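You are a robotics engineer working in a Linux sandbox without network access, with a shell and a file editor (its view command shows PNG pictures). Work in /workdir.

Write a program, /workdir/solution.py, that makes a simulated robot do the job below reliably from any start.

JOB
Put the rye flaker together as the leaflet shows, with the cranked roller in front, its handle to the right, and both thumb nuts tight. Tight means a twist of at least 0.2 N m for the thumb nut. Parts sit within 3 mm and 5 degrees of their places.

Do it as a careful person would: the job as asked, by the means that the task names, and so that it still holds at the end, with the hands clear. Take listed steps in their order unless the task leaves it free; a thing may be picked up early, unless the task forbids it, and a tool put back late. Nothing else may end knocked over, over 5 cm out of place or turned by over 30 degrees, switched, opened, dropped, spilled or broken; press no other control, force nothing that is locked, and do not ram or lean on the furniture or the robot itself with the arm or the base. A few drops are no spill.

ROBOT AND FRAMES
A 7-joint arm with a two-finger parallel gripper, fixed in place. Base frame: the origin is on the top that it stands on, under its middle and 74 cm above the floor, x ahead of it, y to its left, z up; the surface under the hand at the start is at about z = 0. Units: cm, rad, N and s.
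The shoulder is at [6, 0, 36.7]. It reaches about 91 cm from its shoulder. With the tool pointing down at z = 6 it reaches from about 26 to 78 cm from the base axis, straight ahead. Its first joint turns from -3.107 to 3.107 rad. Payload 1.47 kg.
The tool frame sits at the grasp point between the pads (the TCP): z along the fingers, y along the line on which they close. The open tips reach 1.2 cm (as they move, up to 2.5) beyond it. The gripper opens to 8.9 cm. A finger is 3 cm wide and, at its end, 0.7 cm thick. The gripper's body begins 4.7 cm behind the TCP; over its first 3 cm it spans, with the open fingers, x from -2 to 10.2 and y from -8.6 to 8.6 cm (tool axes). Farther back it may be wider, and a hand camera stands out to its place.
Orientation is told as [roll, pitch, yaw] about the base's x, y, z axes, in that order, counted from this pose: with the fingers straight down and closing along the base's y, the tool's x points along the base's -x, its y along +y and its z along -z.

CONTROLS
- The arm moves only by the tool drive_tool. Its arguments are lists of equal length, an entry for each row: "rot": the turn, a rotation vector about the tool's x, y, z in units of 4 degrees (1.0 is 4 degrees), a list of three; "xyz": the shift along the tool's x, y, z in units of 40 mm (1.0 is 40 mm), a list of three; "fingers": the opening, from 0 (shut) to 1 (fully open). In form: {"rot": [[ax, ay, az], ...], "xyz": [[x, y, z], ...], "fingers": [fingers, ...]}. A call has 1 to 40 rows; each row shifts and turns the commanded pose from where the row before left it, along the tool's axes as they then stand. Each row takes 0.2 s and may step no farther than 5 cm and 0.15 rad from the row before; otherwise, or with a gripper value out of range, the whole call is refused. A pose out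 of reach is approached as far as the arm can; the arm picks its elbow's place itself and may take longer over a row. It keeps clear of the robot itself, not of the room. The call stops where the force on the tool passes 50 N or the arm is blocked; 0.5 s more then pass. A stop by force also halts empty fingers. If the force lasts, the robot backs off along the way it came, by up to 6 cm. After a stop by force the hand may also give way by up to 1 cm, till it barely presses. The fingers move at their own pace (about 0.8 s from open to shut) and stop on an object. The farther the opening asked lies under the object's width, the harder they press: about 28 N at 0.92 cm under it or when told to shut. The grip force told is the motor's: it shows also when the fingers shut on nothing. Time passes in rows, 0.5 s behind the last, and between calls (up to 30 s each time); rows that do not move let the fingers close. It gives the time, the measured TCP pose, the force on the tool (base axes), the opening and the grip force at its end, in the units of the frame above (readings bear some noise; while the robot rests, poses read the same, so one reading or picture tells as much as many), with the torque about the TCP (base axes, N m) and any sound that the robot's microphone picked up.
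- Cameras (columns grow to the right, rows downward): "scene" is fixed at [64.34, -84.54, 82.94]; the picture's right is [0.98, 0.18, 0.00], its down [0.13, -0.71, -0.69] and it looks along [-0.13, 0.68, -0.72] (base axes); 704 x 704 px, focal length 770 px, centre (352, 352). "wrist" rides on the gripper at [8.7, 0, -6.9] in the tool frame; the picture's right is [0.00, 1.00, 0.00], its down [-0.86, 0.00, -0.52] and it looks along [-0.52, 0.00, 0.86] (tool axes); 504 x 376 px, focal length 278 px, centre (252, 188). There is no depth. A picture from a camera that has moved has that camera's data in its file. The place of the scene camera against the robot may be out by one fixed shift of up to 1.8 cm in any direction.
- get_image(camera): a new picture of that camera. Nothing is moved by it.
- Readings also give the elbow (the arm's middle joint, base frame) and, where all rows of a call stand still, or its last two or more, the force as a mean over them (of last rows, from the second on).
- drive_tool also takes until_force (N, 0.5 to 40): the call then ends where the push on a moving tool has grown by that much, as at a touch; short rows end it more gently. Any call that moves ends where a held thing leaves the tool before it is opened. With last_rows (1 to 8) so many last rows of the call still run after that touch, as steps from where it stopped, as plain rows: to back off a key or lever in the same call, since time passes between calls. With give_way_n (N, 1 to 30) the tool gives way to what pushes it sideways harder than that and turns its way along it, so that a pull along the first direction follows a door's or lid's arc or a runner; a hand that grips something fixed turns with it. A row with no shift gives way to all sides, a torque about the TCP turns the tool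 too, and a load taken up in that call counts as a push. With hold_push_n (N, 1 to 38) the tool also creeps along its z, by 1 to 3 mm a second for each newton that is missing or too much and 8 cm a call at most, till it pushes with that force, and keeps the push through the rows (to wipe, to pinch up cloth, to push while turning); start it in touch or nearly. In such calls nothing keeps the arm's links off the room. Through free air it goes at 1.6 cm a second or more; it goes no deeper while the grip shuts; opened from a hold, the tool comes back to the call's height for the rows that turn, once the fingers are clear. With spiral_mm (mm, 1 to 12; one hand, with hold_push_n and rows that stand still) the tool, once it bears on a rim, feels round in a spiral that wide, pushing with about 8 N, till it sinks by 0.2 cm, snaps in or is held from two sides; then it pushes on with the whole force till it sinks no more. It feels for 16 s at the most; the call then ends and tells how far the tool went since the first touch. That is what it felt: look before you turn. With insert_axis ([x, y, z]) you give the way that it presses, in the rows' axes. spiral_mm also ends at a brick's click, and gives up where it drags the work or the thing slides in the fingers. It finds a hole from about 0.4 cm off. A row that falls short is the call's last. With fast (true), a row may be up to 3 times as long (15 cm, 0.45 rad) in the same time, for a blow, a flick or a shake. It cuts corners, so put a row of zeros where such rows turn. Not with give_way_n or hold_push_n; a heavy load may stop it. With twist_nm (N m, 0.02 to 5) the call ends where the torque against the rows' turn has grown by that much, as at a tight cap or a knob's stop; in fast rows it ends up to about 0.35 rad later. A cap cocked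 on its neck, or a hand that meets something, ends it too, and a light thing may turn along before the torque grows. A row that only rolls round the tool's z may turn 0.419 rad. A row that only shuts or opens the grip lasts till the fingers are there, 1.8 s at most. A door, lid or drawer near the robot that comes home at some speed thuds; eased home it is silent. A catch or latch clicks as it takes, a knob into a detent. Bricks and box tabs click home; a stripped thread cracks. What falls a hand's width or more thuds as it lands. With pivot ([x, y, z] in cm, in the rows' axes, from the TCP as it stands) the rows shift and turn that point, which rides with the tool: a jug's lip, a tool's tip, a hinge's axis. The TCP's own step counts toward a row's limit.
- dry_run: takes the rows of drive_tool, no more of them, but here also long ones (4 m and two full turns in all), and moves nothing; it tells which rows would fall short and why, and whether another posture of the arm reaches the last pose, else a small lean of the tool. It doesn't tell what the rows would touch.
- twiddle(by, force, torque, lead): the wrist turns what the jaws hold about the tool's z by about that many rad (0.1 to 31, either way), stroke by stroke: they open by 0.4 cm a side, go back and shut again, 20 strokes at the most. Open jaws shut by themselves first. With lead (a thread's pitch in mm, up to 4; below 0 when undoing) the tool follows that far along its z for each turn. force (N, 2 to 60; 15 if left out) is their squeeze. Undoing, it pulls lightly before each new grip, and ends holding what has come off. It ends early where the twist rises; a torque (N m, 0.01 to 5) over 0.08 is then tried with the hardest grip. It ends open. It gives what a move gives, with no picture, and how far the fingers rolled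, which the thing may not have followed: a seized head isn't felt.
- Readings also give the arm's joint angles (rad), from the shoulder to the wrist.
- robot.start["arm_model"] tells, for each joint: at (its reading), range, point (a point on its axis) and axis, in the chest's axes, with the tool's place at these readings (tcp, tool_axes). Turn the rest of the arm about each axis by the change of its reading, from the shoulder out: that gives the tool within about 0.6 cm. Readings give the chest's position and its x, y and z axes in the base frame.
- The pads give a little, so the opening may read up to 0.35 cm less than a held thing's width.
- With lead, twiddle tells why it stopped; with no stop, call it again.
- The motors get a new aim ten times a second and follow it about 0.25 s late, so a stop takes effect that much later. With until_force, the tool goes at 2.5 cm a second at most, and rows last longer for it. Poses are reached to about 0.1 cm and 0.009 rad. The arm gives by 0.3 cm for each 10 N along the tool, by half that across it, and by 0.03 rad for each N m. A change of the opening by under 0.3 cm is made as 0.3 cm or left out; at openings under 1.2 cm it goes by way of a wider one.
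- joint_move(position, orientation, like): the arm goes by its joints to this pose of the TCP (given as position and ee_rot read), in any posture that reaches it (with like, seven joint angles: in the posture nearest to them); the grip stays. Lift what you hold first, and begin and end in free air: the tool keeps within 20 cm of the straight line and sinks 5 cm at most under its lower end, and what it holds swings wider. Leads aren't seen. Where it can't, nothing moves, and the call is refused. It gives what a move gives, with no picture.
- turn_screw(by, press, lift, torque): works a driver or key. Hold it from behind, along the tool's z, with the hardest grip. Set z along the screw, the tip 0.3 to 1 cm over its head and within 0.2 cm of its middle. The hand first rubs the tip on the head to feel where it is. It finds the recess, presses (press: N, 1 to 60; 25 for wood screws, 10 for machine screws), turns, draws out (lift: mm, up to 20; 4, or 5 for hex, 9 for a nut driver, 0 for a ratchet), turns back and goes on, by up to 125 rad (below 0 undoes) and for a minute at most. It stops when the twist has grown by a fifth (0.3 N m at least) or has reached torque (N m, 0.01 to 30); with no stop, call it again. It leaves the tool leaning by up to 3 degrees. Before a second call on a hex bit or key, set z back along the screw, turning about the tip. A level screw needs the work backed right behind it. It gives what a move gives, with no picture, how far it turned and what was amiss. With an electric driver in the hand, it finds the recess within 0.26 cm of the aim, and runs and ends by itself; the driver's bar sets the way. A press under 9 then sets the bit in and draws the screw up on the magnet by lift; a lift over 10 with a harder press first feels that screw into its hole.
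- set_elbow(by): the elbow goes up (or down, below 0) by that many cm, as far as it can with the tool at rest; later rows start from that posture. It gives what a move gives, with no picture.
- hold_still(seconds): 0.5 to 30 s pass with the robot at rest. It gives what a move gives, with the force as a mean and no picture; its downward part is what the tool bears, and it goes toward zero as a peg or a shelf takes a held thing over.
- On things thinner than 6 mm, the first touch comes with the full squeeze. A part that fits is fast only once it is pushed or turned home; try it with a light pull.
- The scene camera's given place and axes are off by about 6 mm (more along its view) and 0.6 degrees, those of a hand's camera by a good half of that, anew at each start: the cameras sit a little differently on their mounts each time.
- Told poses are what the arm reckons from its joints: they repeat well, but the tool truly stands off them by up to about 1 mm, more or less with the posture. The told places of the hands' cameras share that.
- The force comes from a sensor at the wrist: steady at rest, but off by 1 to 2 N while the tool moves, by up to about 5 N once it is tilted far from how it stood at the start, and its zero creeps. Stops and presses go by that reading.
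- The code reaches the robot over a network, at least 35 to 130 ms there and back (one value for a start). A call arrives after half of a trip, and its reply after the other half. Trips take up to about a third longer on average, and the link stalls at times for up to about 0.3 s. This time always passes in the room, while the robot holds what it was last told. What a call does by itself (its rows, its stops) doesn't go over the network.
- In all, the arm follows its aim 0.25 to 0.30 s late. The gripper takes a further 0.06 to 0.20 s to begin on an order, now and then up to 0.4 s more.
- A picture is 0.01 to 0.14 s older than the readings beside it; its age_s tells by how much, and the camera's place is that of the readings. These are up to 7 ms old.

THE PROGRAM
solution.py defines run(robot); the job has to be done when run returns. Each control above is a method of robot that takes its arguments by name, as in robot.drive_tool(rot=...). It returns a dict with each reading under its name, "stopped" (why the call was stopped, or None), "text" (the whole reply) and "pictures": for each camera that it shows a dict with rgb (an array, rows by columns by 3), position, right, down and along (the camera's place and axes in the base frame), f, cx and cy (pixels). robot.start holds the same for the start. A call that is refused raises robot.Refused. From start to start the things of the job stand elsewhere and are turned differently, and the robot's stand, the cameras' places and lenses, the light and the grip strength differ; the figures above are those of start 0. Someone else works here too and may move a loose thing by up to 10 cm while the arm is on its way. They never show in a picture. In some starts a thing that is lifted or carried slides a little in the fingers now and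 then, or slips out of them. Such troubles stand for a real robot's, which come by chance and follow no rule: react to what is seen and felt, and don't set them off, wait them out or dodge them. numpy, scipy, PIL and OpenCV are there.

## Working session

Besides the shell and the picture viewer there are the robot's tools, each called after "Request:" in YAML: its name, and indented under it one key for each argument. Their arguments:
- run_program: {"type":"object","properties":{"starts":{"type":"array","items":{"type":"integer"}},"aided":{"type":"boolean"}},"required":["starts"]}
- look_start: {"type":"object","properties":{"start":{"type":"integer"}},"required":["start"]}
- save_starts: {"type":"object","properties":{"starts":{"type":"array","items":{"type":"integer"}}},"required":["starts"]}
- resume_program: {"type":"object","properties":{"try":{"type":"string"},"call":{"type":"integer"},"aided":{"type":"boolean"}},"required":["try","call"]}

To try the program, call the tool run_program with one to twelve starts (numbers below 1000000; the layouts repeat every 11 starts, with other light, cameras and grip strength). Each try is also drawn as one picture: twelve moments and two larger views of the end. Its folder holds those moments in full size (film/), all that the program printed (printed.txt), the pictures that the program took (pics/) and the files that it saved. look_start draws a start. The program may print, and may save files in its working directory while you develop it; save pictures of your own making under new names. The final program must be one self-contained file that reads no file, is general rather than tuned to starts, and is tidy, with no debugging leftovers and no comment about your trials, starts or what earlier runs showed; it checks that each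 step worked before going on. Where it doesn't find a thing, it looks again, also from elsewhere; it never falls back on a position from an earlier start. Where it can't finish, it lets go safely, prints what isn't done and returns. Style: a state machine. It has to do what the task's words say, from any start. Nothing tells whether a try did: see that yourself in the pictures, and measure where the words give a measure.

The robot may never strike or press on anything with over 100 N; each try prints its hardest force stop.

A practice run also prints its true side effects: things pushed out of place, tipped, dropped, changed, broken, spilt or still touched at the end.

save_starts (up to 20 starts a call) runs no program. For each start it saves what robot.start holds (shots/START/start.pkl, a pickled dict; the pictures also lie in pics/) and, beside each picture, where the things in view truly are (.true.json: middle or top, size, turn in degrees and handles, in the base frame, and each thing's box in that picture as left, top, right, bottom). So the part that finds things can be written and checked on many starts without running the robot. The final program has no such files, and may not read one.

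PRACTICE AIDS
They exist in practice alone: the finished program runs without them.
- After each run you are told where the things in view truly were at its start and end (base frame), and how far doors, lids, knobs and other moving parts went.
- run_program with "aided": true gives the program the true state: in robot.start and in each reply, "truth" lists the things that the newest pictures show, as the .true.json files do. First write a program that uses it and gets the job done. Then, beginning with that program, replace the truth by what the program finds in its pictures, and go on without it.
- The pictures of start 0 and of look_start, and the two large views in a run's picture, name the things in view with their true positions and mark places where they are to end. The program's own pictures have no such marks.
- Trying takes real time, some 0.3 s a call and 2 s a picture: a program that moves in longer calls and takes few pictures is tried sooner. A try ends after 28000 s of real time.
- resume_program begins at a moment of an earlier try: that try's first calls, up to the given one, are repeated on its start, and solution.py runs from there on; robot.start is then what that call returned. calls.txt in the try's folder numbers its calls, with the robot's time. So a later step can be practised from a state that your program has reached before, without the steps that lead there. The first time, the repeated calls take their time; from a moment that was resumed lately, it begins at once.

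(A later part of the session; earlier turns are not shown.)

View /workdir/w/a.png

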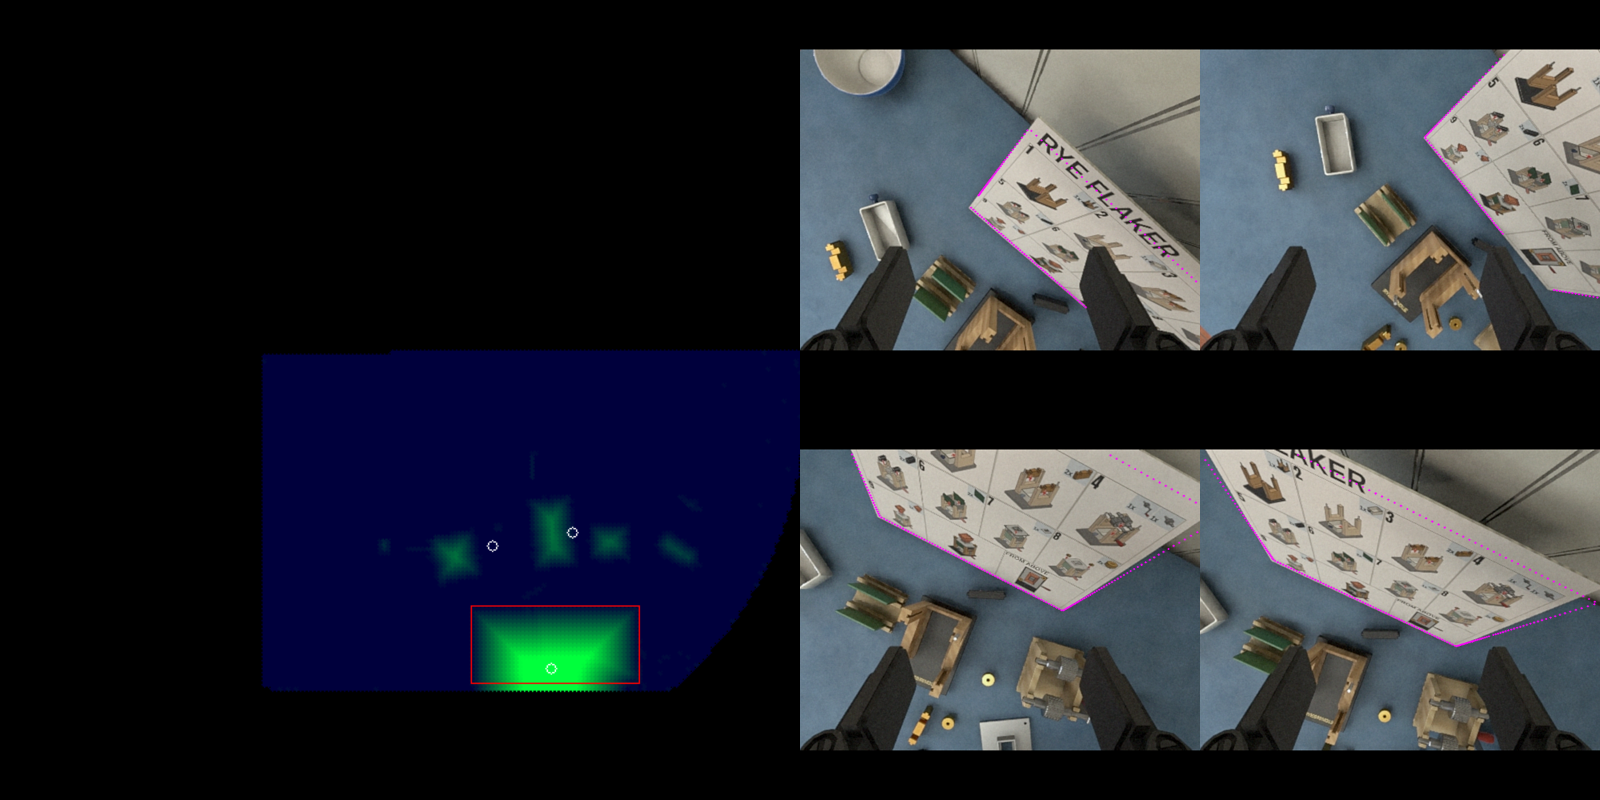

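```bash
cd /workdir && ls && wc -l src/*.py && cat build.py && cat src/a_head.py src/b_geom.py src/c_parts.py
```

```text
build.py
pics
runs
shots
solution.py
src
start0
w
   18 src/a_head.py
  190 src/b_geom.py
  201 src/c_parts.py
  289 src/d_vision.py
  167 src/e_arm.py
   85 src/f_world.py
  276 src/g_plan.py
  448 src/h_job.py
 1674 total
import sys,glob
src=''.join(open(f).read() for f in sorted(glob.glob('/workdir/src/[a-z]_*.py')))
for extra in sys.argv[1:]: src+='\n'+open(extra).read()
open('/workdir/solution.py','w').write(src)
compile(src,'solution.py','exec')
"""Put the rye flaker together as its leaflet shows.

Lengths are in cm, angles in rad, forces in N. A pose is a 4 x 4 matrix in the base frame.
The parts are found by their colours and measured by fitting their edges in the hand camera's
pictures. A state machine (class Job) takes them through the leaflet's steps.
"""
import collections
import functools
import itertools

import cv2
import numpy as np
from scipy import ndimage
from scipy.spatial import ConvexHull, cKDTree
from scipy.spatial.transform import Rotation

PI = np.pi
UP = np.array([0.0, 0.0, 1.0])


# ---------------------------------------------------------------- poses and shapes

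def pose(at=(0, 0, 0), turn=None):
    T = np.eye(4)
    T[:3, 3] = at
    if turn is not None:
        T[:3, :3] = turn
    return T


def turned(vector):
    """The rotation matrix of a rotation vector."""
    return cv2.Rodrigues(np.asarray(vector, float))[0]


def turn_vector(R):
    return Rotation.from_matrix(R).as_rotvec()


def spin(axis, angle):
    """A pose that is only turned, about x, y or z (axis 0, 1 or 2)."""
    return pose(turn=turned(np.eye(3)[axis] * angle))


def upright(x, y, yaw, z=0.0):
    return pose((x, y, z)) @ spin(2, yaw)


def inverse(T):
    return pose(-T[:3, :3].T @ T[:3, 3], T[:3, :3].T)


def placed(T, points):
    return np.asarray(points, float) @ T[:3, :3].T + T[:3, 3]


def shifted(T, by):
    return pose(T[:3, 3] + by, T[:3, :3])


def yaw_of(T):
    return np.arctan2(T[1, 0], T[0, 0])


def wrap(angle):
    return (angle + PI) % (2 * PI) - PI


def gap(A, B):
    """Distance and angle between two poses."""
    return np.linalg.norm(A[:3, 3] - B[:3, 3]), np.linalg.norm(turn_vector(A[:3, :3].T @ B[:3, :3]))


class Solid:
    """A convex body: its corners, the planes of its faces and the lines that show in a picture."""

    def __init__(self, corners, lines=(), rings=(), tube=None):
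        self.corners = np.array(corners, float)
        self.planes = np.unique(np.round(ConvexHull(self.corners).equations, 5), axis=0)
        self.lines, self.rings, self.tube = list(lines), list(rings), tube


def loft(lower, upper):
    """The solid between two polygons."""
    lower, upper = np.array(lower, float), np.array(upper, float)
    lines = list(zip(lower, upper))
    for rim in (lower, upper):
        lines += zip(rim, np.roll(rim, 1, 0))
    return Solid(np.vstack([lower, upper]), lines)


def oblong(xs, ys, z):
    return [(xs[0], ys[0], z), (xs[1], ys[0], z), (xs[1], ys[1], z), (xs[0], ys[1], z)]


def span(size):
    return (-size, size) if np.isscalar(size) else size


def box(xs, ys, zs):
    """A box; a single number stands for that far to both sides."""
    xs, ys, zs = span(xs), span(ys), span(zs)
    return loft(oblong(xs, ys, zs[0]), oblong(xs, ys, zs[1]))


def circle(centre, axis, radius, count):
    """Points on a circle, and its tangents there."""
    u = np.cross(axis, np.eye(3)[np.argmin(np.abs(axis))])
    u /= np.linalg.norm(u)
    v = np.cross(axis, u)
    a = (np.arange(count)[:, None] + 0.5) * 2 * PI / count
    return centre + radius * (np.cos(a) * u + np.sin(a) * v), np.cos(a) * v - np.sin(a) * u


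def rod(start, end, radius):
    start, end = np.array(start, float), np.array(end, float)
    axis = (end - start) / np.linalg.norm(end - start)
    corners = np.vstack([circle(c, axis, radius, 12)[0] for c in (start, end)])
    return Solid(corners, rings=[(c, axis, radius) for c in (start, end)], tube=(start, end, radius))


def walls(outer, inner, zs):
    """Four walls round an oblong hole; outer and inner are half sizes."""
    return ([box((s * inner[0], s * outer[0]), outer[1], zs) for s in (-1, 1)]
            + [box(inner[0], (s * inner[1], s * outer[1]), zs) for s in (-1, 1)])


class Shape:
    """A union of convex solids, with points along the edges that can be seen on it."""

    def __init__(self, solids, rings=(), step=0.25):
        self.solids = solids
        self.planes = np.vstack([s.planes for s in solids])
        self.first_plane = np.cumsum([0] + [len(s.planes) for s in solids[:-1]])
        self.corners = np.vstack([s.corners for s in solids])
        self.low, self.high = self.corners.min(0), self.corners.max(0)
        self.middle = (self.low + self.high) / 2
        self.radius = np.linalg.norm(self.corners - self.middle, axis=1).max()
        self.step = step
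        points, tangents = [], []
        for a, b in (line for s in solids for line in s.lines):
            length = np.linalg.norm(b - a)
            count = max(1, int(length / step))
            points.append(a + (b - a) * (np.arange(count)[:, None] + 0.5) / count)
            tangents.append(np.tile((b - a) / length, (count, 1)))
        self.points, self.tangents = np.zeros((0, 3)), np.zeros((0, 3))
        if points:
            points, tangents = np.vstack(points), np.vstack(tangents)
            keep = self.is_edge(points, tangents)
            self.points, self.tangents = points[keep], tangents[keep]
        for centre, axis, radius in list(rings) + [r for s in solids for r in s.rings]:
            points, tangents = circle(np.array(centre), np.array(axis), radius, max(16, int(2 * PI * radius / step)))
            self.points, self.tangents = np.vstack([self.points, points]), np.vstack([self.tangents, tangents])
        tubes = [np.linspace(s.corners[:12], s.corners[12:], 6).reshape(-1, 3) for s in solids if s.tube]
        self.probes = np.vstack([self.corners, self.points] + tubes)

    def distance(self, points):
        """Roughly how far points lie outside (below 0: inside)."""
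        heights = points @ self.planes[:, :3].T + self.planes[:, 3]
        return np.maximum.reduceat(heights, self.first_plane, axis=1).min(1)

    def nearest(self, points, most):
        """The least distance of these points, if it is under `most`."""
        points = points[np.all((points > self.low - most) & (points < self.high + most), axis=1)]
        return min(most, self.distance(points).min()) if len(points) else most

    def is_edge(self, points, tangents):
        """False where solids meet flush, or inside."""
        u = np.cross(tangents, np.eye(3)[np.argmin(np.abs(tangents), axis=1)])
        u /= np.linalg.norm(u, axis=1, keepdims=True)
        v = np.cross(tangents, u)
        angles = (np.arange(16) + 0.5) * PI / 8
        inside = sum(self.distance(points + 0.02 * (np.cos(a) * u + np.sin(a) * v)) < 1e-4 for a in angles)
        return (inside != 8) & (inside != 16)

    def edges(self, eye):
        """Edge points and tangents, with the outlines of the round solids as the eye has them."""
        points, tangents = [self.points], [self.tangents]
        for start, end, radius in (s.tube for s in self.solids if s.tube):
            length = np.linalg.norm(end - start)
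            axis = (end - start) / length
            out = eye - start - axis * ((eye - start) @ axis)
            far = np.linalg.norm(out)
            if far > 1.2 * radius:
                count = max(2, int(length / self.step))
                along = start + (end - start) * (np.arange(count)[:, None] + 0.5) / count
                aside = np.cross(axis, out / far) * np.sqrt(1 - (radius / far) ** 2)
                for s in (-1, 1):
                    points.append(along + radius * (s * aside + out * radius / far ** 2))
                    tangents.append(np.tile(axis, (count, 1)))
        return np.vstack(points), np.vstack(tangents)

    def crossing(self, eye, points, grown=0.0):
        """Where the rays from the eye (0) through the points (1) first enter the shape; inf if never."""
        rate = (points - eye) @ self.planes[:, :3].T
        height = self.planes[:, :3] @ eye + self.planes[:, 3] - grown
        t = -height / np.where(np.abs(rate) < 1e-9, 1e-9, rate)
        enter = np.maximum.reduceat(np.where(rate <= -1e-9, t, 0.0), self.first_plane, axis=1)
        leave = np.minimum.reduceat(np.where(rate <= -1e-9, np.inf, t), self.first_plane, axis=1)
        return np.where(enter < leave, enter, np.inf).min(1)


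def apart(shape, T, other, U, most):
    """The room between two placed shapes, if it is under `most`."""
    if np.linalg.norm(placed(T, shape.middle) - placed(U, other.middle)) > shape.radius + other.radius + most:
        return most
    into = inverse(U) @ T
    return shape.nearest(placed(inverse(into), other.probes), other.nearest(placed(into, shape.probes), most))


# ---------------------------------------------------------------- the things of the job
# The frame's axes: origin on the table between its cheeks, x to its right, -y to its front.

SIDES = (-1, 1)
FLOOR, SILL, POST_TOP, PLATE_TOP, STUD_TOP = 1.3, 6.0, 11.6, 12.4, 13.8
STUD = np.array([4.5, 5.1])


def frame_shape():
    solids = [box(6.0, (-11.5, 7.0), (0, FLOOR)), box(3.6, (5.5, 6.0), (FLOOR, 3.95))]
    posts = (SILL, POST_TOP)
    for a in SIDES:
        rail = [(a * 2.87, -5.1), (a * 3.3, -6.0), (a * 3.6, -6.0), (a * 3.6, 5.5), (a * 2.87, 5.5)]
        solids += [box((a * 3.6, a * 5.2), 6.0, (FLOOR, SILL)),
                   loft([p + (FLOOR,) for p in rail], [p + (2.45,) for p in rail]),
                   rod((*(a * STUD), POST_TOP), (*(a * STUD), STUD_TOP), 0.24)]
        for b in SIDES:
            solids += [box((a * 3.6, a * 4.05), (b * 3.6, b * 4.0), posts),
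                       box((a * 4.75, a * 5.2), (b * 3.6, b * 4.0), posts),
                       box((a * 4.0, a * 5.2), (b * 4.0, b * 6.0), posts),
                       box((a * 3.6, a * 4.0), (b * 4.0, b * 4.75), posts),
                       box((a * 3.6, a * 4.0), (b * 5.25, b * 6.0), posts)]
    return Shape(solids)


def catcher_shape():
    knob = [rod((0, -5.5, 1.8), (0, -6.5, 1.8), 0.47), rod((0, -6.5, 1.8), (0, -7.5, 1.8), 0.87)]
    return Shape(walls((2.8, 5.5), (2.6, 5.3), (0, 3.4)) + [box(2.6, 5.3, (0, 0.2))] + knob)


def tongues(height):
    return [box(0.3, (s * 3.55, s * 3.95), (0, height)) for s in SIDES]


def bearing_shape():
    horns = [box(0.8, (s * 2.6, s * 3.55), (2.0, 3.0)) for s in SIDES]
    return Shape([box(0.8, 3.55, (0, 2.0)), box(0.8, 1.5, (2.0, 3.0))] + horns + tongues(3.0), step=0.15)


def roller_shape(cranked):
    solids = [rod((-r, 0, 0), (r, 0, 0), radius) for r, radius in ((1.5, 2.0), (3.5, 0.8))]
    solids.append(rod((-5.6, 0, 0), (6.8 if cranked else 5.6, 0, 0), 0.5))
    if cranked:
        solids += [box((6.8, 7.2), 0.72, (-6.55, 0.7)), rod((7.2, 0, -5.85), (11.5, 0, -5.85), 0.85)]
    return Shape(solids, step=0.2)


def plate_shape():
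    holes = [((*(s * STUD), 0.8), UP, 0.33) for s in SIDES]
    return Shape(walls((5.4, 6.2), (1.2, 1.9), (0, 0.8)) + walls((1.95, 2.65), (1.6, 2.3), (0.8, 2.2)), holes)


def hopper_shape():
    flare = loft(oblong(span(1.5), span(2.2), 1.7), oblong(span(2.77), span(4.57), 4.95))
    return Shape([box(1.5, 2.2, (0, 1.7)), flare] + walls((2.77, 4.57), (2.67, 4.47), (4.95, 7.2)))


def rest_shape():
    solids = [box(5.6, 6.2, (0, 0.7))] + [box((s * 3.8, s * 5.0), 5.5, (0.7, 7.25)) for s in SIDES]
    for s, k, j in itertools.product(SIDES, repeat=3):
        solids.append(box((s * 3.8, s * 5.0), (k * 3.85 + j * 0.58, k * 3.85 + j * 1.2), (7.25, 7.95)))
    return Shape(solids)


def holder_shape():
    rails = [box(5.0, (k * 2.75 + j * 0.27, k * 2.75 + j * 1.07), (0.5, 2.1)) for k in SIDES for j in SIDES]
    return Shape([box(5.0, 4.5, (0, 0.5))] + rails)


def leaflet_shape():
    """A leaning sheet on a foot; the origin is the middle of its lower edge and it faces -y."""
    side = [(0, 0), (19.3, 0), (13.4, 26.5)]
    corners = [(s * 21.0, y, z) for s in SIDES for y, z in side]
    rim = np.array([(-21.0, 0, 0), (21.0, 0, 0), (21.0, 13.4, 26.5), (-21.0, 13.4, 26.5)])
    return Shape([Solid(corners, zip(rim, np.roll(rim, 1, 0)))], step=0.6)


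SHAPES = {
    "frame": frame_shape(),
    "catcher": catcher_shape(),
    "bearing": bearing_shape(),
    "cranked roller": roller_shape(True),
    "plain roller": roller_shape(False),
    "keeper": Shape([box(0.8, 3.55, (0, 2.5))] + tongues(2.5), step=0.15),
    "panel": Shape([box(3.95, 0.2, (0, 5.6))], step=0.15),
    "plate": plate_shape(),
    "nut": Shape([rod((0, 0, 0.4), (0, 0, 1.6), 1.3), rod((0, 0, 0), (0, 0, 0.4), 0.6)],
                 [((0, 0, 1.6), UP, 0.36)], step=0.1),
    "hopper": hopper_shape(),
    "rest": rest_shape(),
    "holder": holder_shape(),
    "leaflet": leaflet_shape(),
}

COLOURS = {"frame": "wood", "rest": "wood", "holder": "wood", "leaflet": "pale", "catcher": "pale",
           "bearing": "bronze", "cranked roller": "pale", "plain roller": "pale", "keeper": "black",
           "panel": "green", "plate": "pale", "nut": "bronze", "hopper": "red"}

# A spot of another colour that tells which way round a thing is.
MARKS = {"catcher": ("blue", (0, -7.0, 1.8)), "cranked roller": ("red", (9.4, 0, -5.85))}

# In how many turns about its z a thing looks the same.
TURNS = dict.fromkeys(SHAPES, 2) | {"frame": 1, "leaflet": 1, "catcher": 1, "cranked roller": 1, "nut": 12}

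# What a carrier holds at the start, and its slots.
CARRIED = {"rest": (("cranked roller", "plain roller"), [(0, s * 3.85, 7.8) for s in SIDES]),
           "holder": (("panel", "panel"), [(0, s * 2.75, 0.5) for s in SIDES])}

# The leaflet's steps in their order: a part, its seat in the frame's axes, and how high over
# the seat it first meets its guides.
Step = collections.namedtuple("Step", "kind seat entry")
STEPS = ([Step("catcher", (0, 0, FLOOR), 1.2)]
         + [Step("bearing", (s * 4.4, 0, SILL), 5.6) for s in SIDES]
         + [Step("cranked roller", (0, -2.05, 8.5), 1.4), Step("plain roller", (0, 2.05, 8.5), 1.4)]
         + [Step("keeper", (s * 4.4, 0, 9.0), 2.6) for s in SIDES]
         + [Step("panel", (0, s * 5.0, SILL), 5.6) for s in SIDES]
         + [Step("plate", (0, 0, POST_TOP), 2.2)]
         + [Step("nut", (*(s * STUD), PLATE_TOP), 1.4) for s in SIDES]
         + [Step("hopper", (0, 0, PLATE_TOP), 1.4)])

# Ways to pinch a part, in its own axes: the heading of the line on which the fingers close, the
# point between the pads, the width there, the lowest height for the tips, how far the tips reach
# past the point, and how much less this way is liked.
Pinch = collections.namedtuple("Pinch", "heading point width low past cost", defaults=(1.2, 0.0))
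ALONG_X, ALONG_Y = 0.0, PI / 2
DRUM_ENDS = Pinch(ALONG_X, (0, 0, 0), 3.0, -9, past=-1.0, cost=0.3)
DRUM = Pinch(ALONG_Y, (0, 0, 0), 4.0, -1.4, past=1.4)
PINCHES = {
    "catcher": [Pinch(ALONG_X, (0, y, 1.7), 5.6, 0.7, cost=0.1 * abs(y + 2)) for y in (-3.8, -2, 0, 2, 3.8)]
    + [Pinch(ALONG_Y, (x, y, 2.4), 0.2, low, cost=2) for x in (-0.9, 0, 0.9) for y, low in ((5.4, 1.4), (-5.4, 2.0))]
    + [Pinch(ALONG_X, (s * 2.7, y, 2.2), 0.2, 1.0, cost=2) for s in SIDES for y in (-2, 0, 2)],
    "bearing": [Pinch(ALONG_X, (0, y, 1.5), 1.6, 0.8, cost=abs(y)) for y in (0, -1.5, 1.5)]
    + [Pinch(ALONG_Y, (0, 0, 1.5), 7.9, 0.4, cost=2)],
    "cranked roller": [DRUM, DRUM_ENDS],
    "plain roller": [DRUM, DRUM_ENDS],
    "keeper": [Pinch(ALONG_X, (0, y, 1.25), 1.6, 0.7, cost=abs(y)) for y in (0, -1.5, 1.5)]
    + [Pinch(ALONG_Y, (0, 0, 1.25), 7.9, 0.3, cost=2)],
    "panel": [Pinch(ALONG_Y, (x, 0, 4.9), 0.4, 4.05, cost=abs(x)) for x in (0, -1.5, 1.5)]
    + [Pinch(ALONG_X, (0, 0, 3.6), 7.9, 2.6, cost=2)],
    "plate": [Pinch(ALONG_X, (0, 0, 1.5), 3.9, 1.0), Pinch(ALONG_Y, (0, 0, 1.5), 5.3, 1.0, cost=0.1)],
    "nut": [Pinch(k * PI / 6, (0, 0, 1.0), 2.6, 0.35) for k in range(6)],
    "hopper": [Pinch(ALONG_X, (0, y, 5.9), 5.54, 4.7, cost=0.5 * abs(y)) for y in (0, -2, 2)]
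    + [Pinch(ALONG_Y, (x, s * 4.52, 6.3), 0.1, 5.3, cost=2) for s in SIDES for x in (-0.7, 0, 0.7)]
    + [Pinch(ALONG_X, (s * 2.72, y, 6.3), 0.1, 5.3, cost=2) for s in SIDES for y in (-2, 0, 2)],
}

# ---------------------------------------------------------------- the robot's own shapes

FULL_OPEN = 8.88
FINGERS_DOWN = pose(turn=np.diag([-1.0, 1.0, -1.0]))
HAND_CAMERA = pose((8.66, 0, -6.91), np.array([[0, -0.856, -0.517], [1, 0, 0], [0, -0.517, 0.856]]))
STAND = Shape([box((-12.5, 15.0), (-12.0, 24.0), (6.5, 10.0)), rod((4, 0, 0), (4, 0, 6.5), 11.0),
               rod((6, 0, 10), (6, 0, 42), 6.5)], step=0.8)


def tip_reach(width):
    """How far the finger tips stand beyond the TCP at this opening."""
    return np.sqrt(5.5 ** 2 - (width / 2 - 0.85) ** 2) - 3.0


def slab(half_x, outline):
    return loft([(-half_x, y, z) for y, z in outline], [(half_x, y, z) for y, z in outline])


def body_shape():
    """The hand without its fingers, with the camera on its bracket."""
    camera = [(7.3, -7.9), (9.6, -6.6), (10.9, -8.7), (8.7, -10.1)]
    bracket = [(3.3, -12.3), (3.3, -11.0), (8.0, -8.3), (8.5, -9.5)]
    solids = [loft(oblong(span(2.4), span(5.0), -4.7), oblong(span(3.8), span(5.0), -15.0)),
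              box((-5.6, -2.9), 1.5, (-12.0, -8.3))]
    for half_y, outline in ((1.3, camera), (0.6, bracket)):
        solids.append(loft([(x, -half_y, z) for x, z in outline], [(x, half_y, z) for x, z in outline]))
    return Shape(solids, step=0.8)


BODY = body_shape()


@functools.lru_cache(maxsize=None)
def fingers_at(width):
    h, e = width / 2, tip_reach(width)
    knuckle = [(h + 0.5, e - 4.2), (h + 1.7, e - 4.1), (h + 5.1, e - 6.6), (h + 4.3, e - 8.8), (h + 0.5, e - 5.2)]
    link = [(h + 0.5, e - 4.2), (h + 1.6, e - 5.0), (2.6, -6.8), (1.4, -6.4)]
    solids = []
    for s in SIDES:
        solids += [box(1.55, (s * h, s * (h + 0.75)), (e - 4.2, e)),
                   box(0.95, (s * (h + 0.75), s * (h + 1.4)), (e - 4.2, e - 1.0)),
                   slab(1.3, [(s * y, z) for y, z in knuckle]),
                   slab(1.4, [(s * y, z) for y, z in link])]
    return Shape(solids, step=0.45)


def finger_shape(width):
    return fingers_at(round(float(np.clip(width, 0.1, FULL_OPEN)), 1))


def tool_pose(at, yaw, pitch=0.0):
    """Fingers down, turned by yaw; a pitch above 0 swings them toward the side of the camera."""
    return pose(at) @ spin(2, yaw) @ spin(1, pitch) @ FINGERS_DOWN
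```

```bash
cd /workdir && cat src/d_vision.py
```

```text
# ---------------------------------------------------------------- pictures and edge fitting

# Ranges of warmth, greenness and brightness, each against the table's.
PAINTS = {
    "table": ((-0.14, 0.12), (-0.05, 0.05), (-0.9, 0.6)),
    "black": ((0.1, 0.58), (-0.1, 0.05), (-9, -0.1)),
    "pale": ((0.22, 0.64), (-0.08, 0.04), (-0.5, 9)),
    "wood": ((0.65, 1.35), (-0.02, 0.11), (-1.0, 9)),
    "bronze": ((0.5, 9), (0.085, 0.4), (-9, 9)),
    "green": ((0.1, 0.75), (0.12, 9), (-9, 9)),
    "red": ((0.3, 9), (-9, -0.07), (-9, 9)),
    "blue": ((-9, 0.12), (-9, -0.035), (-9, 9)),
}


class View:
    """A picture and its camera. mount (a pose) corrects the told place of a hand camera."""

    def __init__(self, picture, mount=None, blockers=()):
        self.rgb = np.asarray(picture["rgb"], np.uint8)
        axes = np.array([picture["right"], picture["down"], picture["along"]], float).T
        self.told = pose(picture["position"], Rotation.from_matrix(axes).as_matrix())
        self.mount = np.eye(4) if mount is None else mount
        self.f = float(picture["f"])
        self.centre = np.array([picture["cx"], picture["cy"]], float) - 0.5
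        self.size = np.array(self.rgb.shape[1::-1])
        self.blockers = list(blockers)
        root = np.sqrt(self.rgb.astype(np.float32) / 255)
        grey = root.mean(2, keepdims=True)
        colour = cv2.GaussianBlur(root - grey, (0, 0), 0.8)
        self.tones = cv2.GaussianBlur(grey, (0, 0), 0.5)[..., None] + 2.0 * colour

    @property
    def camera(self):
        return self.told @ self.mount

    @property
    def eye(self):
        return self.camera[:3, 3]

    def colours(self):
        logs = np.log(cv2.GaussianBlur(self.rgb.astype(np.float32), (0, 0), 0.7) + 8)
        colours = logs @ np.float32([[1, -1 / 2, 1 / 3], [0, 1, 1 / 3], [-1, -1 / 2, 1 / 3]])
        warmth = colours[..., 0]
        return colours - np.median(colours[warmth < np.percentile(warmth, 5) + 0.1], axis=0)

    def paint(self, name):
        low, high = np.array(PAINTS[name]).T
        glare = np.all(self.rgb > (240, 225, 0), axis=2) & (name in ("bronze", "pale"))
        return (cv2.inRange(self.colours, low, high) > 0) | glare

    def table_points(self):
        """Places where the table's top shows."""
        patches = ndimage.label(ndimage.binary_opening(self.paint("table"), iterations=3))[0]
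        large = np.bincount(patches.ravel()) > 1500
        large[0] = False
        return self.on_level(np.argwhere(large[patches][::4, ::4])[:, ::-1] * 4, 0)[:, :2]

    def uncovered(self, others):
        """The pixels that show neither the hand nor the others."""
        mask = np.zeros(self.rgb.shape[:2], np.uint8)
        for shape, T in self.blockers + list(others):
            for solid in shape.solids:
                corners = placed(T, solid.corners)
                if np.any((corners - self.eye) @ self.camera[:3, 2] > 1):
                    outline = cv2.convexHull(np.clip(self.project(corners), -1e4, 1e4).astype(np.int32))
                    cv2.fillConvexPoly(mask, outline, 1)
        mask[[0, -1]] = mask[:, [0, -1]] = 1
        return cv2.dilate(mask, np.ones((5, 5))) == 0

    def project(self, points):
        q = placed(inverse(self.camera), points)
        return self.centre + self.f * q[..., :2] / np.maximum(q[..., 2:], 1e-3)

    def within(self, pixels, margin=0):
        return np.all((pixels >= margin) & (pixels <= self.size - 1 - margin), axis=-1)

    def rays(self, pixels):
        q = np.concatenate([(pixels - self.centre) / self.f, np.ones_like(pixels[..., :1])], -1)
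        return q @ self.camera[:3, :3].T

    def on_level(self, pixels, z):
        rays = self.rays(np.asarray(pixels, float))
        return self.eye + rays * (z - self.eye[2]) / np.minimum(rays[..., 2:], -1e-3)

    def sees(self, points, others=(), grown=0.15):
        """Which points are in the picture and hidden neither by the hand nor by the others."""
        seen = self.within(self.project(points), 4)
        for shape, T in self.blockers + list(others):
            back = inverse(T)
            eye, local = placed(back, self.eye), placed(back, points)
            way = local - eye
            t = np.clip(way @ (shape.middle - eye) / np.sum(way * way, 1), 0, 1)
            near = seen & (np.linalg.norm(eye + t[:, None] * way - shape.middle, axis=1) < shape.radius + 0.5)
            if near.any():
                seen[near] = shape.crossing(eye, local[near], grown) >= 1
        return seen


def pick(image, pixels):
    """The image's values at places between its pixels."""
    flat = pixels.reshape(-1, 2).astype(np.float32)
    count = len(flat)
    flat = np.vstack([flat, np.zeros((1024 - count % 1024, 2), np.float32)]).reshape(-1, 1024, 2)
    values = cv2.remap(image, flat, None, cv2.INTER_LINEAR, borderMode=cv2.BORDER_REPLICATE)
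    return values.reshape((-1,) + image.shape[2:])[:count].reshape(pixels.shape[:-1] + image.shape[2:])


def visible_edges(shape, T, view, others=()):
    """The edge points (in the shape's own axes) that the view shows, with their tangents."""
    eye = placed(inverse(T), view.eye)
    points, tangents = shape.edges(eye)
    way = points - eye
    far = np.linalg.norm(way, axis=1)
    keep = np.abs(np.sum(way * tangents, 1)) < 0.94 * far
    keep &= view.within(view.project(placed(T, points)), 4)
    keep[keep] = shape.crossing(eye, points[keep], -0.004) >= 1 - 0.01 / far[keep]
    keep[keep] = view.sees(placed(T, points[keep]), others)
    return points[keep], tangents[keep]


def find_edges(view, points, tangents, reach):
    """Look across the expected edges. Gives their normals, where they are found, and how clearly."""
    pixels = view.project(points)
    along = view.project(points + 0.01 * tangents) - pixels
    along /= np.linalg.norm(along, axis=1, keepdims=True) + 1e-9
    normals = along[:, ::-1] * (1, -1)
    steps = np.arange(-np.ceil(reach) - 1.5, np.ceil(reach) + 1.51, 0.5)
    grid = pixels[:, None] + steps[:, None] * normals[:, None]
    profile = sum(pick(view.tones, grid + k * along[:, None]) for k in (-1.2, 0, 1.2)) / 3
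    slope = np.linalg.norm(profile[:, 2:] - profile[:, :-2], axis=2)
    before, here, after, steps = slope[:, :-2], slope[:, 1:-1], slope[:, 2:], steps[2:-2]
    merit = np.sqrt(here) * ((here >= before) & (here > after)) * np.exp(-(steps / reach) ** 2)
    rows, best = np.arange(len(points)), merit.argmax(1)
    b, h, a = before[rows, best], here[rows, best], after[rows, best]
    offset = steps[best] + np.clip(0.25 * (b - a) / (b - 2 * h + a - 1e-9), -0.25, 0.25)
    clear = np.clip((h - 0.015) / 0.05, 0, 1) * (merit[rows, best] > 0)
    return normals, pixels + offset[:, None] * normals, clear


LIKELY, SURE = 0.58, 0.74  # scores of a search
ON_TABLE = (3.0, 3.0, 0.02, 0.001, 0.001, 0.5)
MOUNT_PLAY = (0.3, 0.3, 0.3, 0.005, 0.005, 0.005)


def nudged(T, twist):
    return T @ pose(twist[:3], turned(twist[3:]))


def fit(shape, T, views, others=(), slack=0.6, play=ON_TABLE, about=None, calibrate=False):
    """Move a shape till its edges lie on those in the pictures.

    slack: how far from their places the edges are looked for at first.
    play: how far it may be off along and about the axes of the pose `about` (upright if left out).
    With calibrate the camera's mount is fitted too. Gives the pose and the share of edges found.
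    """
    about = pose(T[:3, 3]) if about is None else about
    rest = inverse(about) @ T
    stiff = 1 / np.r_[play, MOUNT_PLAY if calibrate else np.full(6, 1e-6)] ** 2
    total, mount = np.zeros(12), views[0].mount
    start = mount.copy()
    for share in (1.0, 0.8, 0.55, 0.35, 0.2, 0.0):
        found = []
        for view in views:
            points, tangents = visible_edges(shape, T, view, others)
            if len(points):
                world = placed(T, points)
                reach = max(2.0, share * slack * view.f / np.linalg.norm(world.mean(0) - view.eye))
                found.append((view, points, reach) + find_edges(view, world, tangents @ T[:3, :3].T, reach))
        if not found:
            return T, 0.0
        for _ in range(3):
            H, g = np.diag(stiff), -stiff * total
            for view, points, reach, normals, targets, clear in found:
                world = placed(T, points)
                q = placed(inverse(view.camera), world)
                miss = np.sum(normals * (targets - view.project(world)), 1)
                pull = np.c_[normals, -np.sum(normals * q[:, :2], 1) / q[:, 2]] * view.f / q[:, 2:]
                own = pull @ view.camera[:3, :3].T @ about[:3, :3]
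                J = np.hstack([own, np.cross(placed(inverse(about), world), own), -pull, np.cross(pull, q)])
                weight = 0.25 * clear / (1 + (miss / max(0.6, 0.3 * reach)) ** 2)
                H += J.T @ (J * weight[:, None])
                g += J.T @ (weight * miss)
            total += np.linalg.solve(H, g)
            T = nudged(about, total[:6]) @ rest
            if calibrate:
                mount[:] = nudged(start, total[6:])
    return T, agreement(shape, T, views, others)


def agreement(shape, T, views, others=()):
    """The share of a shape's visible edges that the pictures show in their place."""
    hits = count = 0
    for view in views:
        points, tangents = visible_edges(shape, T, view, others)
        if len(points):
            world = placed(T, points)
            normals, targets, clear = find_edges(view, world, tangents @ T[:3, :3].T, 2.5)
            miss = np.sum(normals * (targets - view.project(world)), 1)
            hits += np.sum(clear * np.exp(-(miss / 1.3) ** 4))
            count += len(points)
    return hits / max(count, 30)


class Search:
    """Looks for a kind of thing in some views: first by its colour and outline, then by its edges."""

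    def __init__(self, kind, views, others=()):
        self.kind, self.shape, self.others = kind, SHAPES[kind], list(others)
        self.layers = {}
        for view in views:
            table = view.paint("table")
            own = 0.3 * ~table + 0.7 * view.paint(COLOURS[kind])
            mark = view.paint(MARKS[kind][0]) if kind in MARKS else table
            layers = np.dstack([np.ones_like(own), own, table, mark]) * view.uncovered(others)[..., None]
            self.layers[view] = layers.astype(np.float32)
        self.rim = 0.5 + 0.1 * self.shape.radius
        points = np.random.default_rng(0).uniform(self.shape.low - self.rim, self.shape.high + self.rim, (6000, 3))
        outside = self.shape.distance(points) / self.rim
        self.inner, self.outer = points[outside < 0][:60], points[(outside > 0.4) & (outside < 1)][:200]

    def best_views(self, T):
        """The few views that show most of a thing at this pose."""
        shown = {view: pick(layers, view.project(placed(T, self.inner)))[:, 0].mean() ** 2
                 / np.linalg.norm(view.eye - T[:3, 3]) for view, layers in self.layers.items()}
        return sorted(shown, key=shown.get)[-4:]

    def shares(self, views, points_for, shifts):
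        """For each shift, the shares of the points that show the thing's colour, the table and the mark."""
        total = np.full((len(shifts), 4), (4.0, 0, 0, 0))
        for view in views:
            total += pick(self.layers[view], view.project(points_for(view) + shifts[:, None])).sum(1)
        return (total[:, 1:] / total[:, :1]).T

    def match(self, views, T, shifts=np.zeros((1, 3))):
        """How well the thing's colour lies inside its outline and the table's round it."""
        def around(view):
            missed = np.isinf(self.shape.crossing(placed(inverse(T), view.eye), self.outer, 0.3 * self.rim))
            return placed(T, self.outer[missed])

        score = self.shares(views, lambda view: placed(T, self.inner), shifts)[0]
        score *= 0.3 + 0.7 * self.shares(views, around, shifts)[1]
        if self.kind in MARKS:
            spot = placed(T, circle(np.array(MARKS[self.kind][1]), UP, 0.4, 12)[0])
            score *= 0.65 + 0.5 * self.shares(views, lambda view: spot, shifts)[2]
        return score

    def settle(self, T, slack, play=ON_TABLE, about=None):
        """Fit the edges from this pose on; the score counts both edges and colour."""
        views = self.best_views(T)
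        T, edges = fit(self.shape, T, views, self.others, slack, play, about)
        return T, np.sqrt(edges * self.match(views, T)[0])

    def near(self, at, lie):
        """The best pose near a place, lying in this way, and its score."""
        steps = np.linspace(-1, 1, 11) * (0.5 + 0.45 * self.shape.radius)
        shifts = np.array([(x, y, 0) for x in steps for y in steps])
        turns = TURNS[self.kind] if lie[2, 2] > 0.9 else 1
        views, tried = self.best_views(pose(at) @ lie), []
        for yaw in np.arange(0, 2 * PI / turns, self.rim / self.shape.radius):
            T = upright(at[0], at[1], yaw) @ lie
            scores = self.match(views, T, shifts)
            tried.append((scores.max(), yaw, shifted(T, shifts[scores.argmax()])))
        tried.sort(key=lambda t: -t[0])
        best, yaws = (tried[0][2], 0.0), []
        for score, yaw, T in tried:
            fresh = all(abs(wrap((yaw - y) * turns)) / turns > 0.6 for y in yaws)
            if score > max(0.25, 0.7 * tried[0][0]) and fresh and len(yaws) < 4:
                yaws.append(yaw)
                best = max(best, self.settle(T, 0.8 * self.rim), key=lambda t: t[1])
        return best

    def among(self, cells, lie=np.eye(4)):
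        """The best pose at the cells that have most of the thing's colour, and its score."""
        cloud = np.array([placed(spin(2, 2.4 * k) @ lie, p) for k, p in enumerate(self.inner[:24])])
        ring = circle(np.zeros(3), UP, self.shape.radius + 2, 12)[0]
        votes = self.shares(self.layers, lambda view: cloud, cells)[0]
        votes *= np.minimum(0.3 + self.shares(self.layers, lambda view: ring, cells)[1], 1)
        best = (np.eye(4), 0.0)
        for _ in range(5):
            if best[1] > SURE or votes.max() < 0.25:
                break
            at = cells[votes.argmax()]
            best = max(best, self.near(at, lie), key=lambda t: t[1])
            votes[np.linalg.norm(cells - at, axis=1) < self.shape.radius] = 0
        return best
```

```bash
cd /workdir && cat src/e_arm.py src/f_world.py
```

```text
# ---------------------------------------------------------------- the arm

class Joints:
    """Forward and inverse kinematics from the arm's model."""

    def __init__(self, start):
        model, chest = start["arm_model"], np.array(start["chest position"])
        self.zero = np.array(model["at"])
        self.points = np.array(model["point"]) + chest
        self.axes = np.array(model["axis"]) / np.linalg.norm(model["axis"], axis=1, keepdims=True)
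        self.tool = pose(model["tcp"] + chest, Rotation.from_matrix(np.array(model["tool_axes"]).T).as_matrix())
        self.shoulder = self.points[0]
        self.low, self.high = np.array(model["range"]).T + [[0.08], [-0.08]]
        self.low[1] = -0.6  # the elbow stays clear of the pole behind the arm
        self.low[3] = 0.75  # and is never quite stretched

    def forward(self, q):
        """The tool's pose, and a point and the direction of each joint's axis."""
        R, t, points, axes = np.eye(3), np.zeros(3), np.empty((7, 3)), np.empty((7, 3))
        for i in range(7):
            points[i], axes[i] = R @ self.points[i] + t, R @ self.axes[i]
            R = R @ turned(self.axes[i] * (q[i] - self.zero[i]))
            t = points[i] - R @ self.points[i]
        return pose(t, R) @ self.tool, points, axes

    def bearing(self, at):
        return np.arctan2(at[1] - self.shoulder[1], at[0] - self.shoulder[0])

    def radius(self, at):
        return np.hypot(at[0] - self.shoulder[0], at[1] - self.shoulder[1])

    def solve(self, T, near=None):
        """Joint angles for a pose, with the elbow up and the wrist unwound; None if out of reach."""
        if np.linalg.norm(T[:3, 3] - 24.7 * T[:3, 2] - self.shoulder) > 72.0:
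            return None
        if near is None:
            bearing = self.bearing(T[:3, 3])
            q = np.array([bearing, 0.4, 0, 2.0, 0, 0.7, wrap(bearing - yaw_of(T))])
        else:
            q = np.array(near, float)
        for step in range(60):
            now, points, axes = self.forward(q)
            miss = np.r_[T[:3, 3] - now[:3, 3], 25 * cv2.Rodrigues(T[:3, :3] @ now[:3, :3].T)[0].ravel()]
            if step >= 8 and np.linalg.norm(miss) < 0.01:
                break
            J = np.hstack([np.cross(axes, now[:3, 3] - points), 25 * axes]).T
            if near is None:
                q[6] = wrap(q[6])
            beyond = q - np.clip(q, self.low + 0.08, self.high - 0.08)
            weight = (np.array([0, 0, 1, 0, 0.6, 0, 0]) + 60 * (beyond != 0)) * (step < 12)
            wish = np.where(beyond != 0, -beyond, -q)
            move = np.linalg.solve(J.T @ J + np.diag(weight + 0.3), J.T @ miss + weight * wish)
            q += move * min(1, 0.4 / (np.abs(move).max() + 1e-9))
        else:
            return None
        return q if np.all((q > self.low) & (q < self.high)) and abs(q[4]) < 2.0 else None

    def balls(self, q):
        """Centres of balls of 5.5 cm radius that cover the wrist and the forearm."""
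        T, points, _ = self.forward(q)
        flange = placed(T, [(0, 0, -18.0), (0, 0, -22.0), (0, 0, -26.0)])
        return np.vstack([flange, np.linspace(points[5], points[3], 8)])


def between(A, B, share):
    turn = turn_vector(A[:3, :3].T @ B[:3, :3])
    return pose(A[:3, 3] + share * (B[:3, 3] - A[:3, 3]), A[:3, :3] @ turned(share * turn))


class Arm:
    """Drives the robot and keeps track of the pose that it was last told."""

    def __init__(self, robot):
        self.robot = robot
        self.joints = Joints(robot.start)
        self.reading = robot.start
        self.aim = self.tool
        self.opening = FULL_OPEN

    @property
    def tool(self):
        turn = Rotation.from_euler("xyz", self.reading["ee_rot"]).as_matrix()
        return pose(self.reading["position"], turn) @ FINGERS_DOWN

    @property
    def q(self):
        return np.array(self.reading["joint angles"])

    @property
    def width(self):
        return self.reading["width"]

    @property
    def force(self):
        return np.array(self.reading["ft_force"])

    @property
    def let_go(self):
        """Whether the last call ended because a held thing left the fingers."""
        return "left" in (self.reading["stopped"] or "")

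    def rows(self, poses):
        rot, xyz, last = [], [], self.aim
        for T in poses:
            step = inverse(last) @ T
            rot.append((np.degrees(turn_vector(step[:3, :3])) / 4).tolist())
            xyz.append((step[:3, 3] / 4).tolist())
            last = T
        return {"rot": rot, "xyz": xyz, "fingers": [self.opening / FULL_OPEN] * len(rot)}

    def drive(self, poses, **options):
        """Run through these poses, a row each. False if the call was stopped."""
        for first in range(0, len(poses), 40):
            part, start = poses[first:first + 40], self.aim
            self.reading = self.robot.drive_tool(**self.rows(part), **options)
            self.aim = part[-1]
            if self.reading["stopped"]:
                self.aim = self.stopped_at(start, part[-1]) if "row's line" in self.reading["stopped"] else self.tool
                return False
        return True

    def stopped_at(self, start, end):
        way = end[:3, 3] - start[:3, 3]
        return between(start, end, way @ (self.tool[:3, 3] - start[:3, 3]) / max(way @ way, 1e-9))

    def line(self, T, speed=16.0, settle=0):
        """Go straight to a pose, starting and ending softly. False if it was not reached."""
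        far, angle = gap(self.aim, T)
        count = int(np.ceil(PI / 2 * max(far / (0.2 * speed), angle / min(0.14, 0.01 * speed), 0.1)))
        shares = (1 - np.cos(np.arange(1, count + 1) * PI / count)) / 2
        if not self.drive([between(self.aim, T, s) for s in shares] + [T] * settle):
            return False
        if gap(self.tool, T)[0] > 0.7:
            self.aim = self.tool
            return False
        return True

    def feel(self, T, force, speed=2.5):
        """Go straight toward a pose till the push has grown by this force. True on a touch."""
        count = int(np.ceil(max(gap(self.aim, T)[0] / (0.2 * speed), 1)))
        return not self.drive([between(self.aim, T, (k + 1) / count) for k in range(count)], until_force=force)

    def swing(self, T, q):
        """Go by the joints. False if the robot refuses or is stopped."""
        angles = Rotation.from_matrix((T @ FINGERS_DOWN)[:3, :3]).as_euler("xyz")
        try:
            self.reading = self.robot.joint_move(position=T[:3, 3].tolist(), orientation=angles.tolist(),
                                                 like=q.tolist())
        except self.robot.Refused:
            return False
        there = not self.reading["stopped"] and gap(self.tool, T)[0] < 0.7
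        self.aim = T if there else self.tool
        return there

    def grip(self, opening):
        self.opening = float(np.clip(opening, 0, FULL_OPEN))
        self.drive([self.aim])

    def rest(self, rows=3):
        """Stand still; gives the mean force."""
        self.drive([self.aim] * rows)
        return self.force

    def in_reach(self, poses):
        return "would fall short" not in self.robot.dry_run(**self.rows(poses))


# ---------------------------------------------------------------- what stands where

class Thing:
    def __init__(self, kind, T, carrier=None):
        self.kind, self.shape, self.T = kind, SHAPES[kind], T
        self.carrier = carrier  # the rest, holder or frame that it sits in

    @property
    def at(self):
        return self.T[:3, 3]


class World:
    """The things, the table and the walls, as far as they are known."""

    def __init__(self, joints):
        self.joints = joints
        self.things = []
        self.clutter = []  # shapes over what has not been recognised
        self.table = np.zeros((0, 2))
        self.rim = self.walls = np.zeros((0, 3))

    def all(self, kind):
        return [thing for thing in self.things if thing.kind == kind]

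    def one(self, kind):
        return next(iter(self.all(kind)), None)

    def riders(self, carrier):
        return [thing for thing in self.things if thing.carrier is carrier]

    def shapes(self, but=()):
        return [(thing.shape, thing.T) for thing in self.things if thing not in but]

    def move(self, thing, T):
        for rider in self.riders(thing):
            rider.T = T @ inverse(thing.T) @ rider.T
        thing.T = T

    def add_table(self, view):
        """Widen the known table. Till the leaflet tells where its front is, all its edges count as walls."""
        self.table = np.unique(np.round(np.vstack([self.table, view.table_points()]) * 2) / 2, axis=0)
        self.rim = self.walls = ConvexHull(self.table).equations

    def square_walls(self):
        along, back = self.one("leaflet").T[:2, :2].T
        self.walls = np.array([(*n, -np.max(self.table @ n)) for n in (along, -along, back)])

    def inside_rim(self, points):
        return -np.max(np.asarray(points)[..., :2] @ self.rim[:, :2].T + self.rim[:, 2], axis=-1)

    def cells(self, centre=None, radius=95.0):
        """Places on the table, a centimetre apart."""
        centre = self.joints.shoulder if centre is None else centre
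        steps = np.arange(-radius, radius + 1)
        cells = np.array(np.meshgrid(steps, steps, [0.0])).reshape(3, -1).T
        cells = cells[np.linalg.norm(cells, axis=1) <= radius] + (centre[0], centre[1], 0)
        return cells[self.inside_rim(cells) > 0]

    def covered(self, cells):
        """How far each cell is from the nearest place where the table's top was seen."""
        return cKDTree(self.table).query(cells[:, :2])[0]

    def room(self, shape, T, but=(), most=3.0):
        """The least room round a placed shape, the table left aside."""
        corners = placed(T, shape.corners)
        least = min(most, -np.max(corners[:, :2] @ self.walls[:, :2].T + self.walls[:, 2]) - 1.5)
        for other, U in self.shapes(but) + self.clutter + [(STAND, np.eye(4))]:
            least = apart(shape, T, other, U, least) if least > -1 else least
        return least

    def hand_room(self, T, width, but=(), most=3.0):
        """The least room round the hand; its body is counted with a margin."""
        fingers = finger_shape(width)
        return min(self.room(fingers, T, but, most), placed(T, fingers.corners)[:, 2].min(),
                   self.room(BODY, T, but, most + 0.5) - 0.5, placed(T, BODY.corners)[:, 2].min() - 0.5)

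    def arm_room(self, q, but=()):
        balls = self.joints.balls(q)
        least = min(balls[:, 2].min(), -np.max(balls[:4, :2] @ self.walls[:, :2].T + self.walls[:, 2]) - 1.5)
        for other, U in self.shapes(but) + self.clutter:
            least = other.nearest(placed(inverse(U), balls), least)
        return least - 6.0
```

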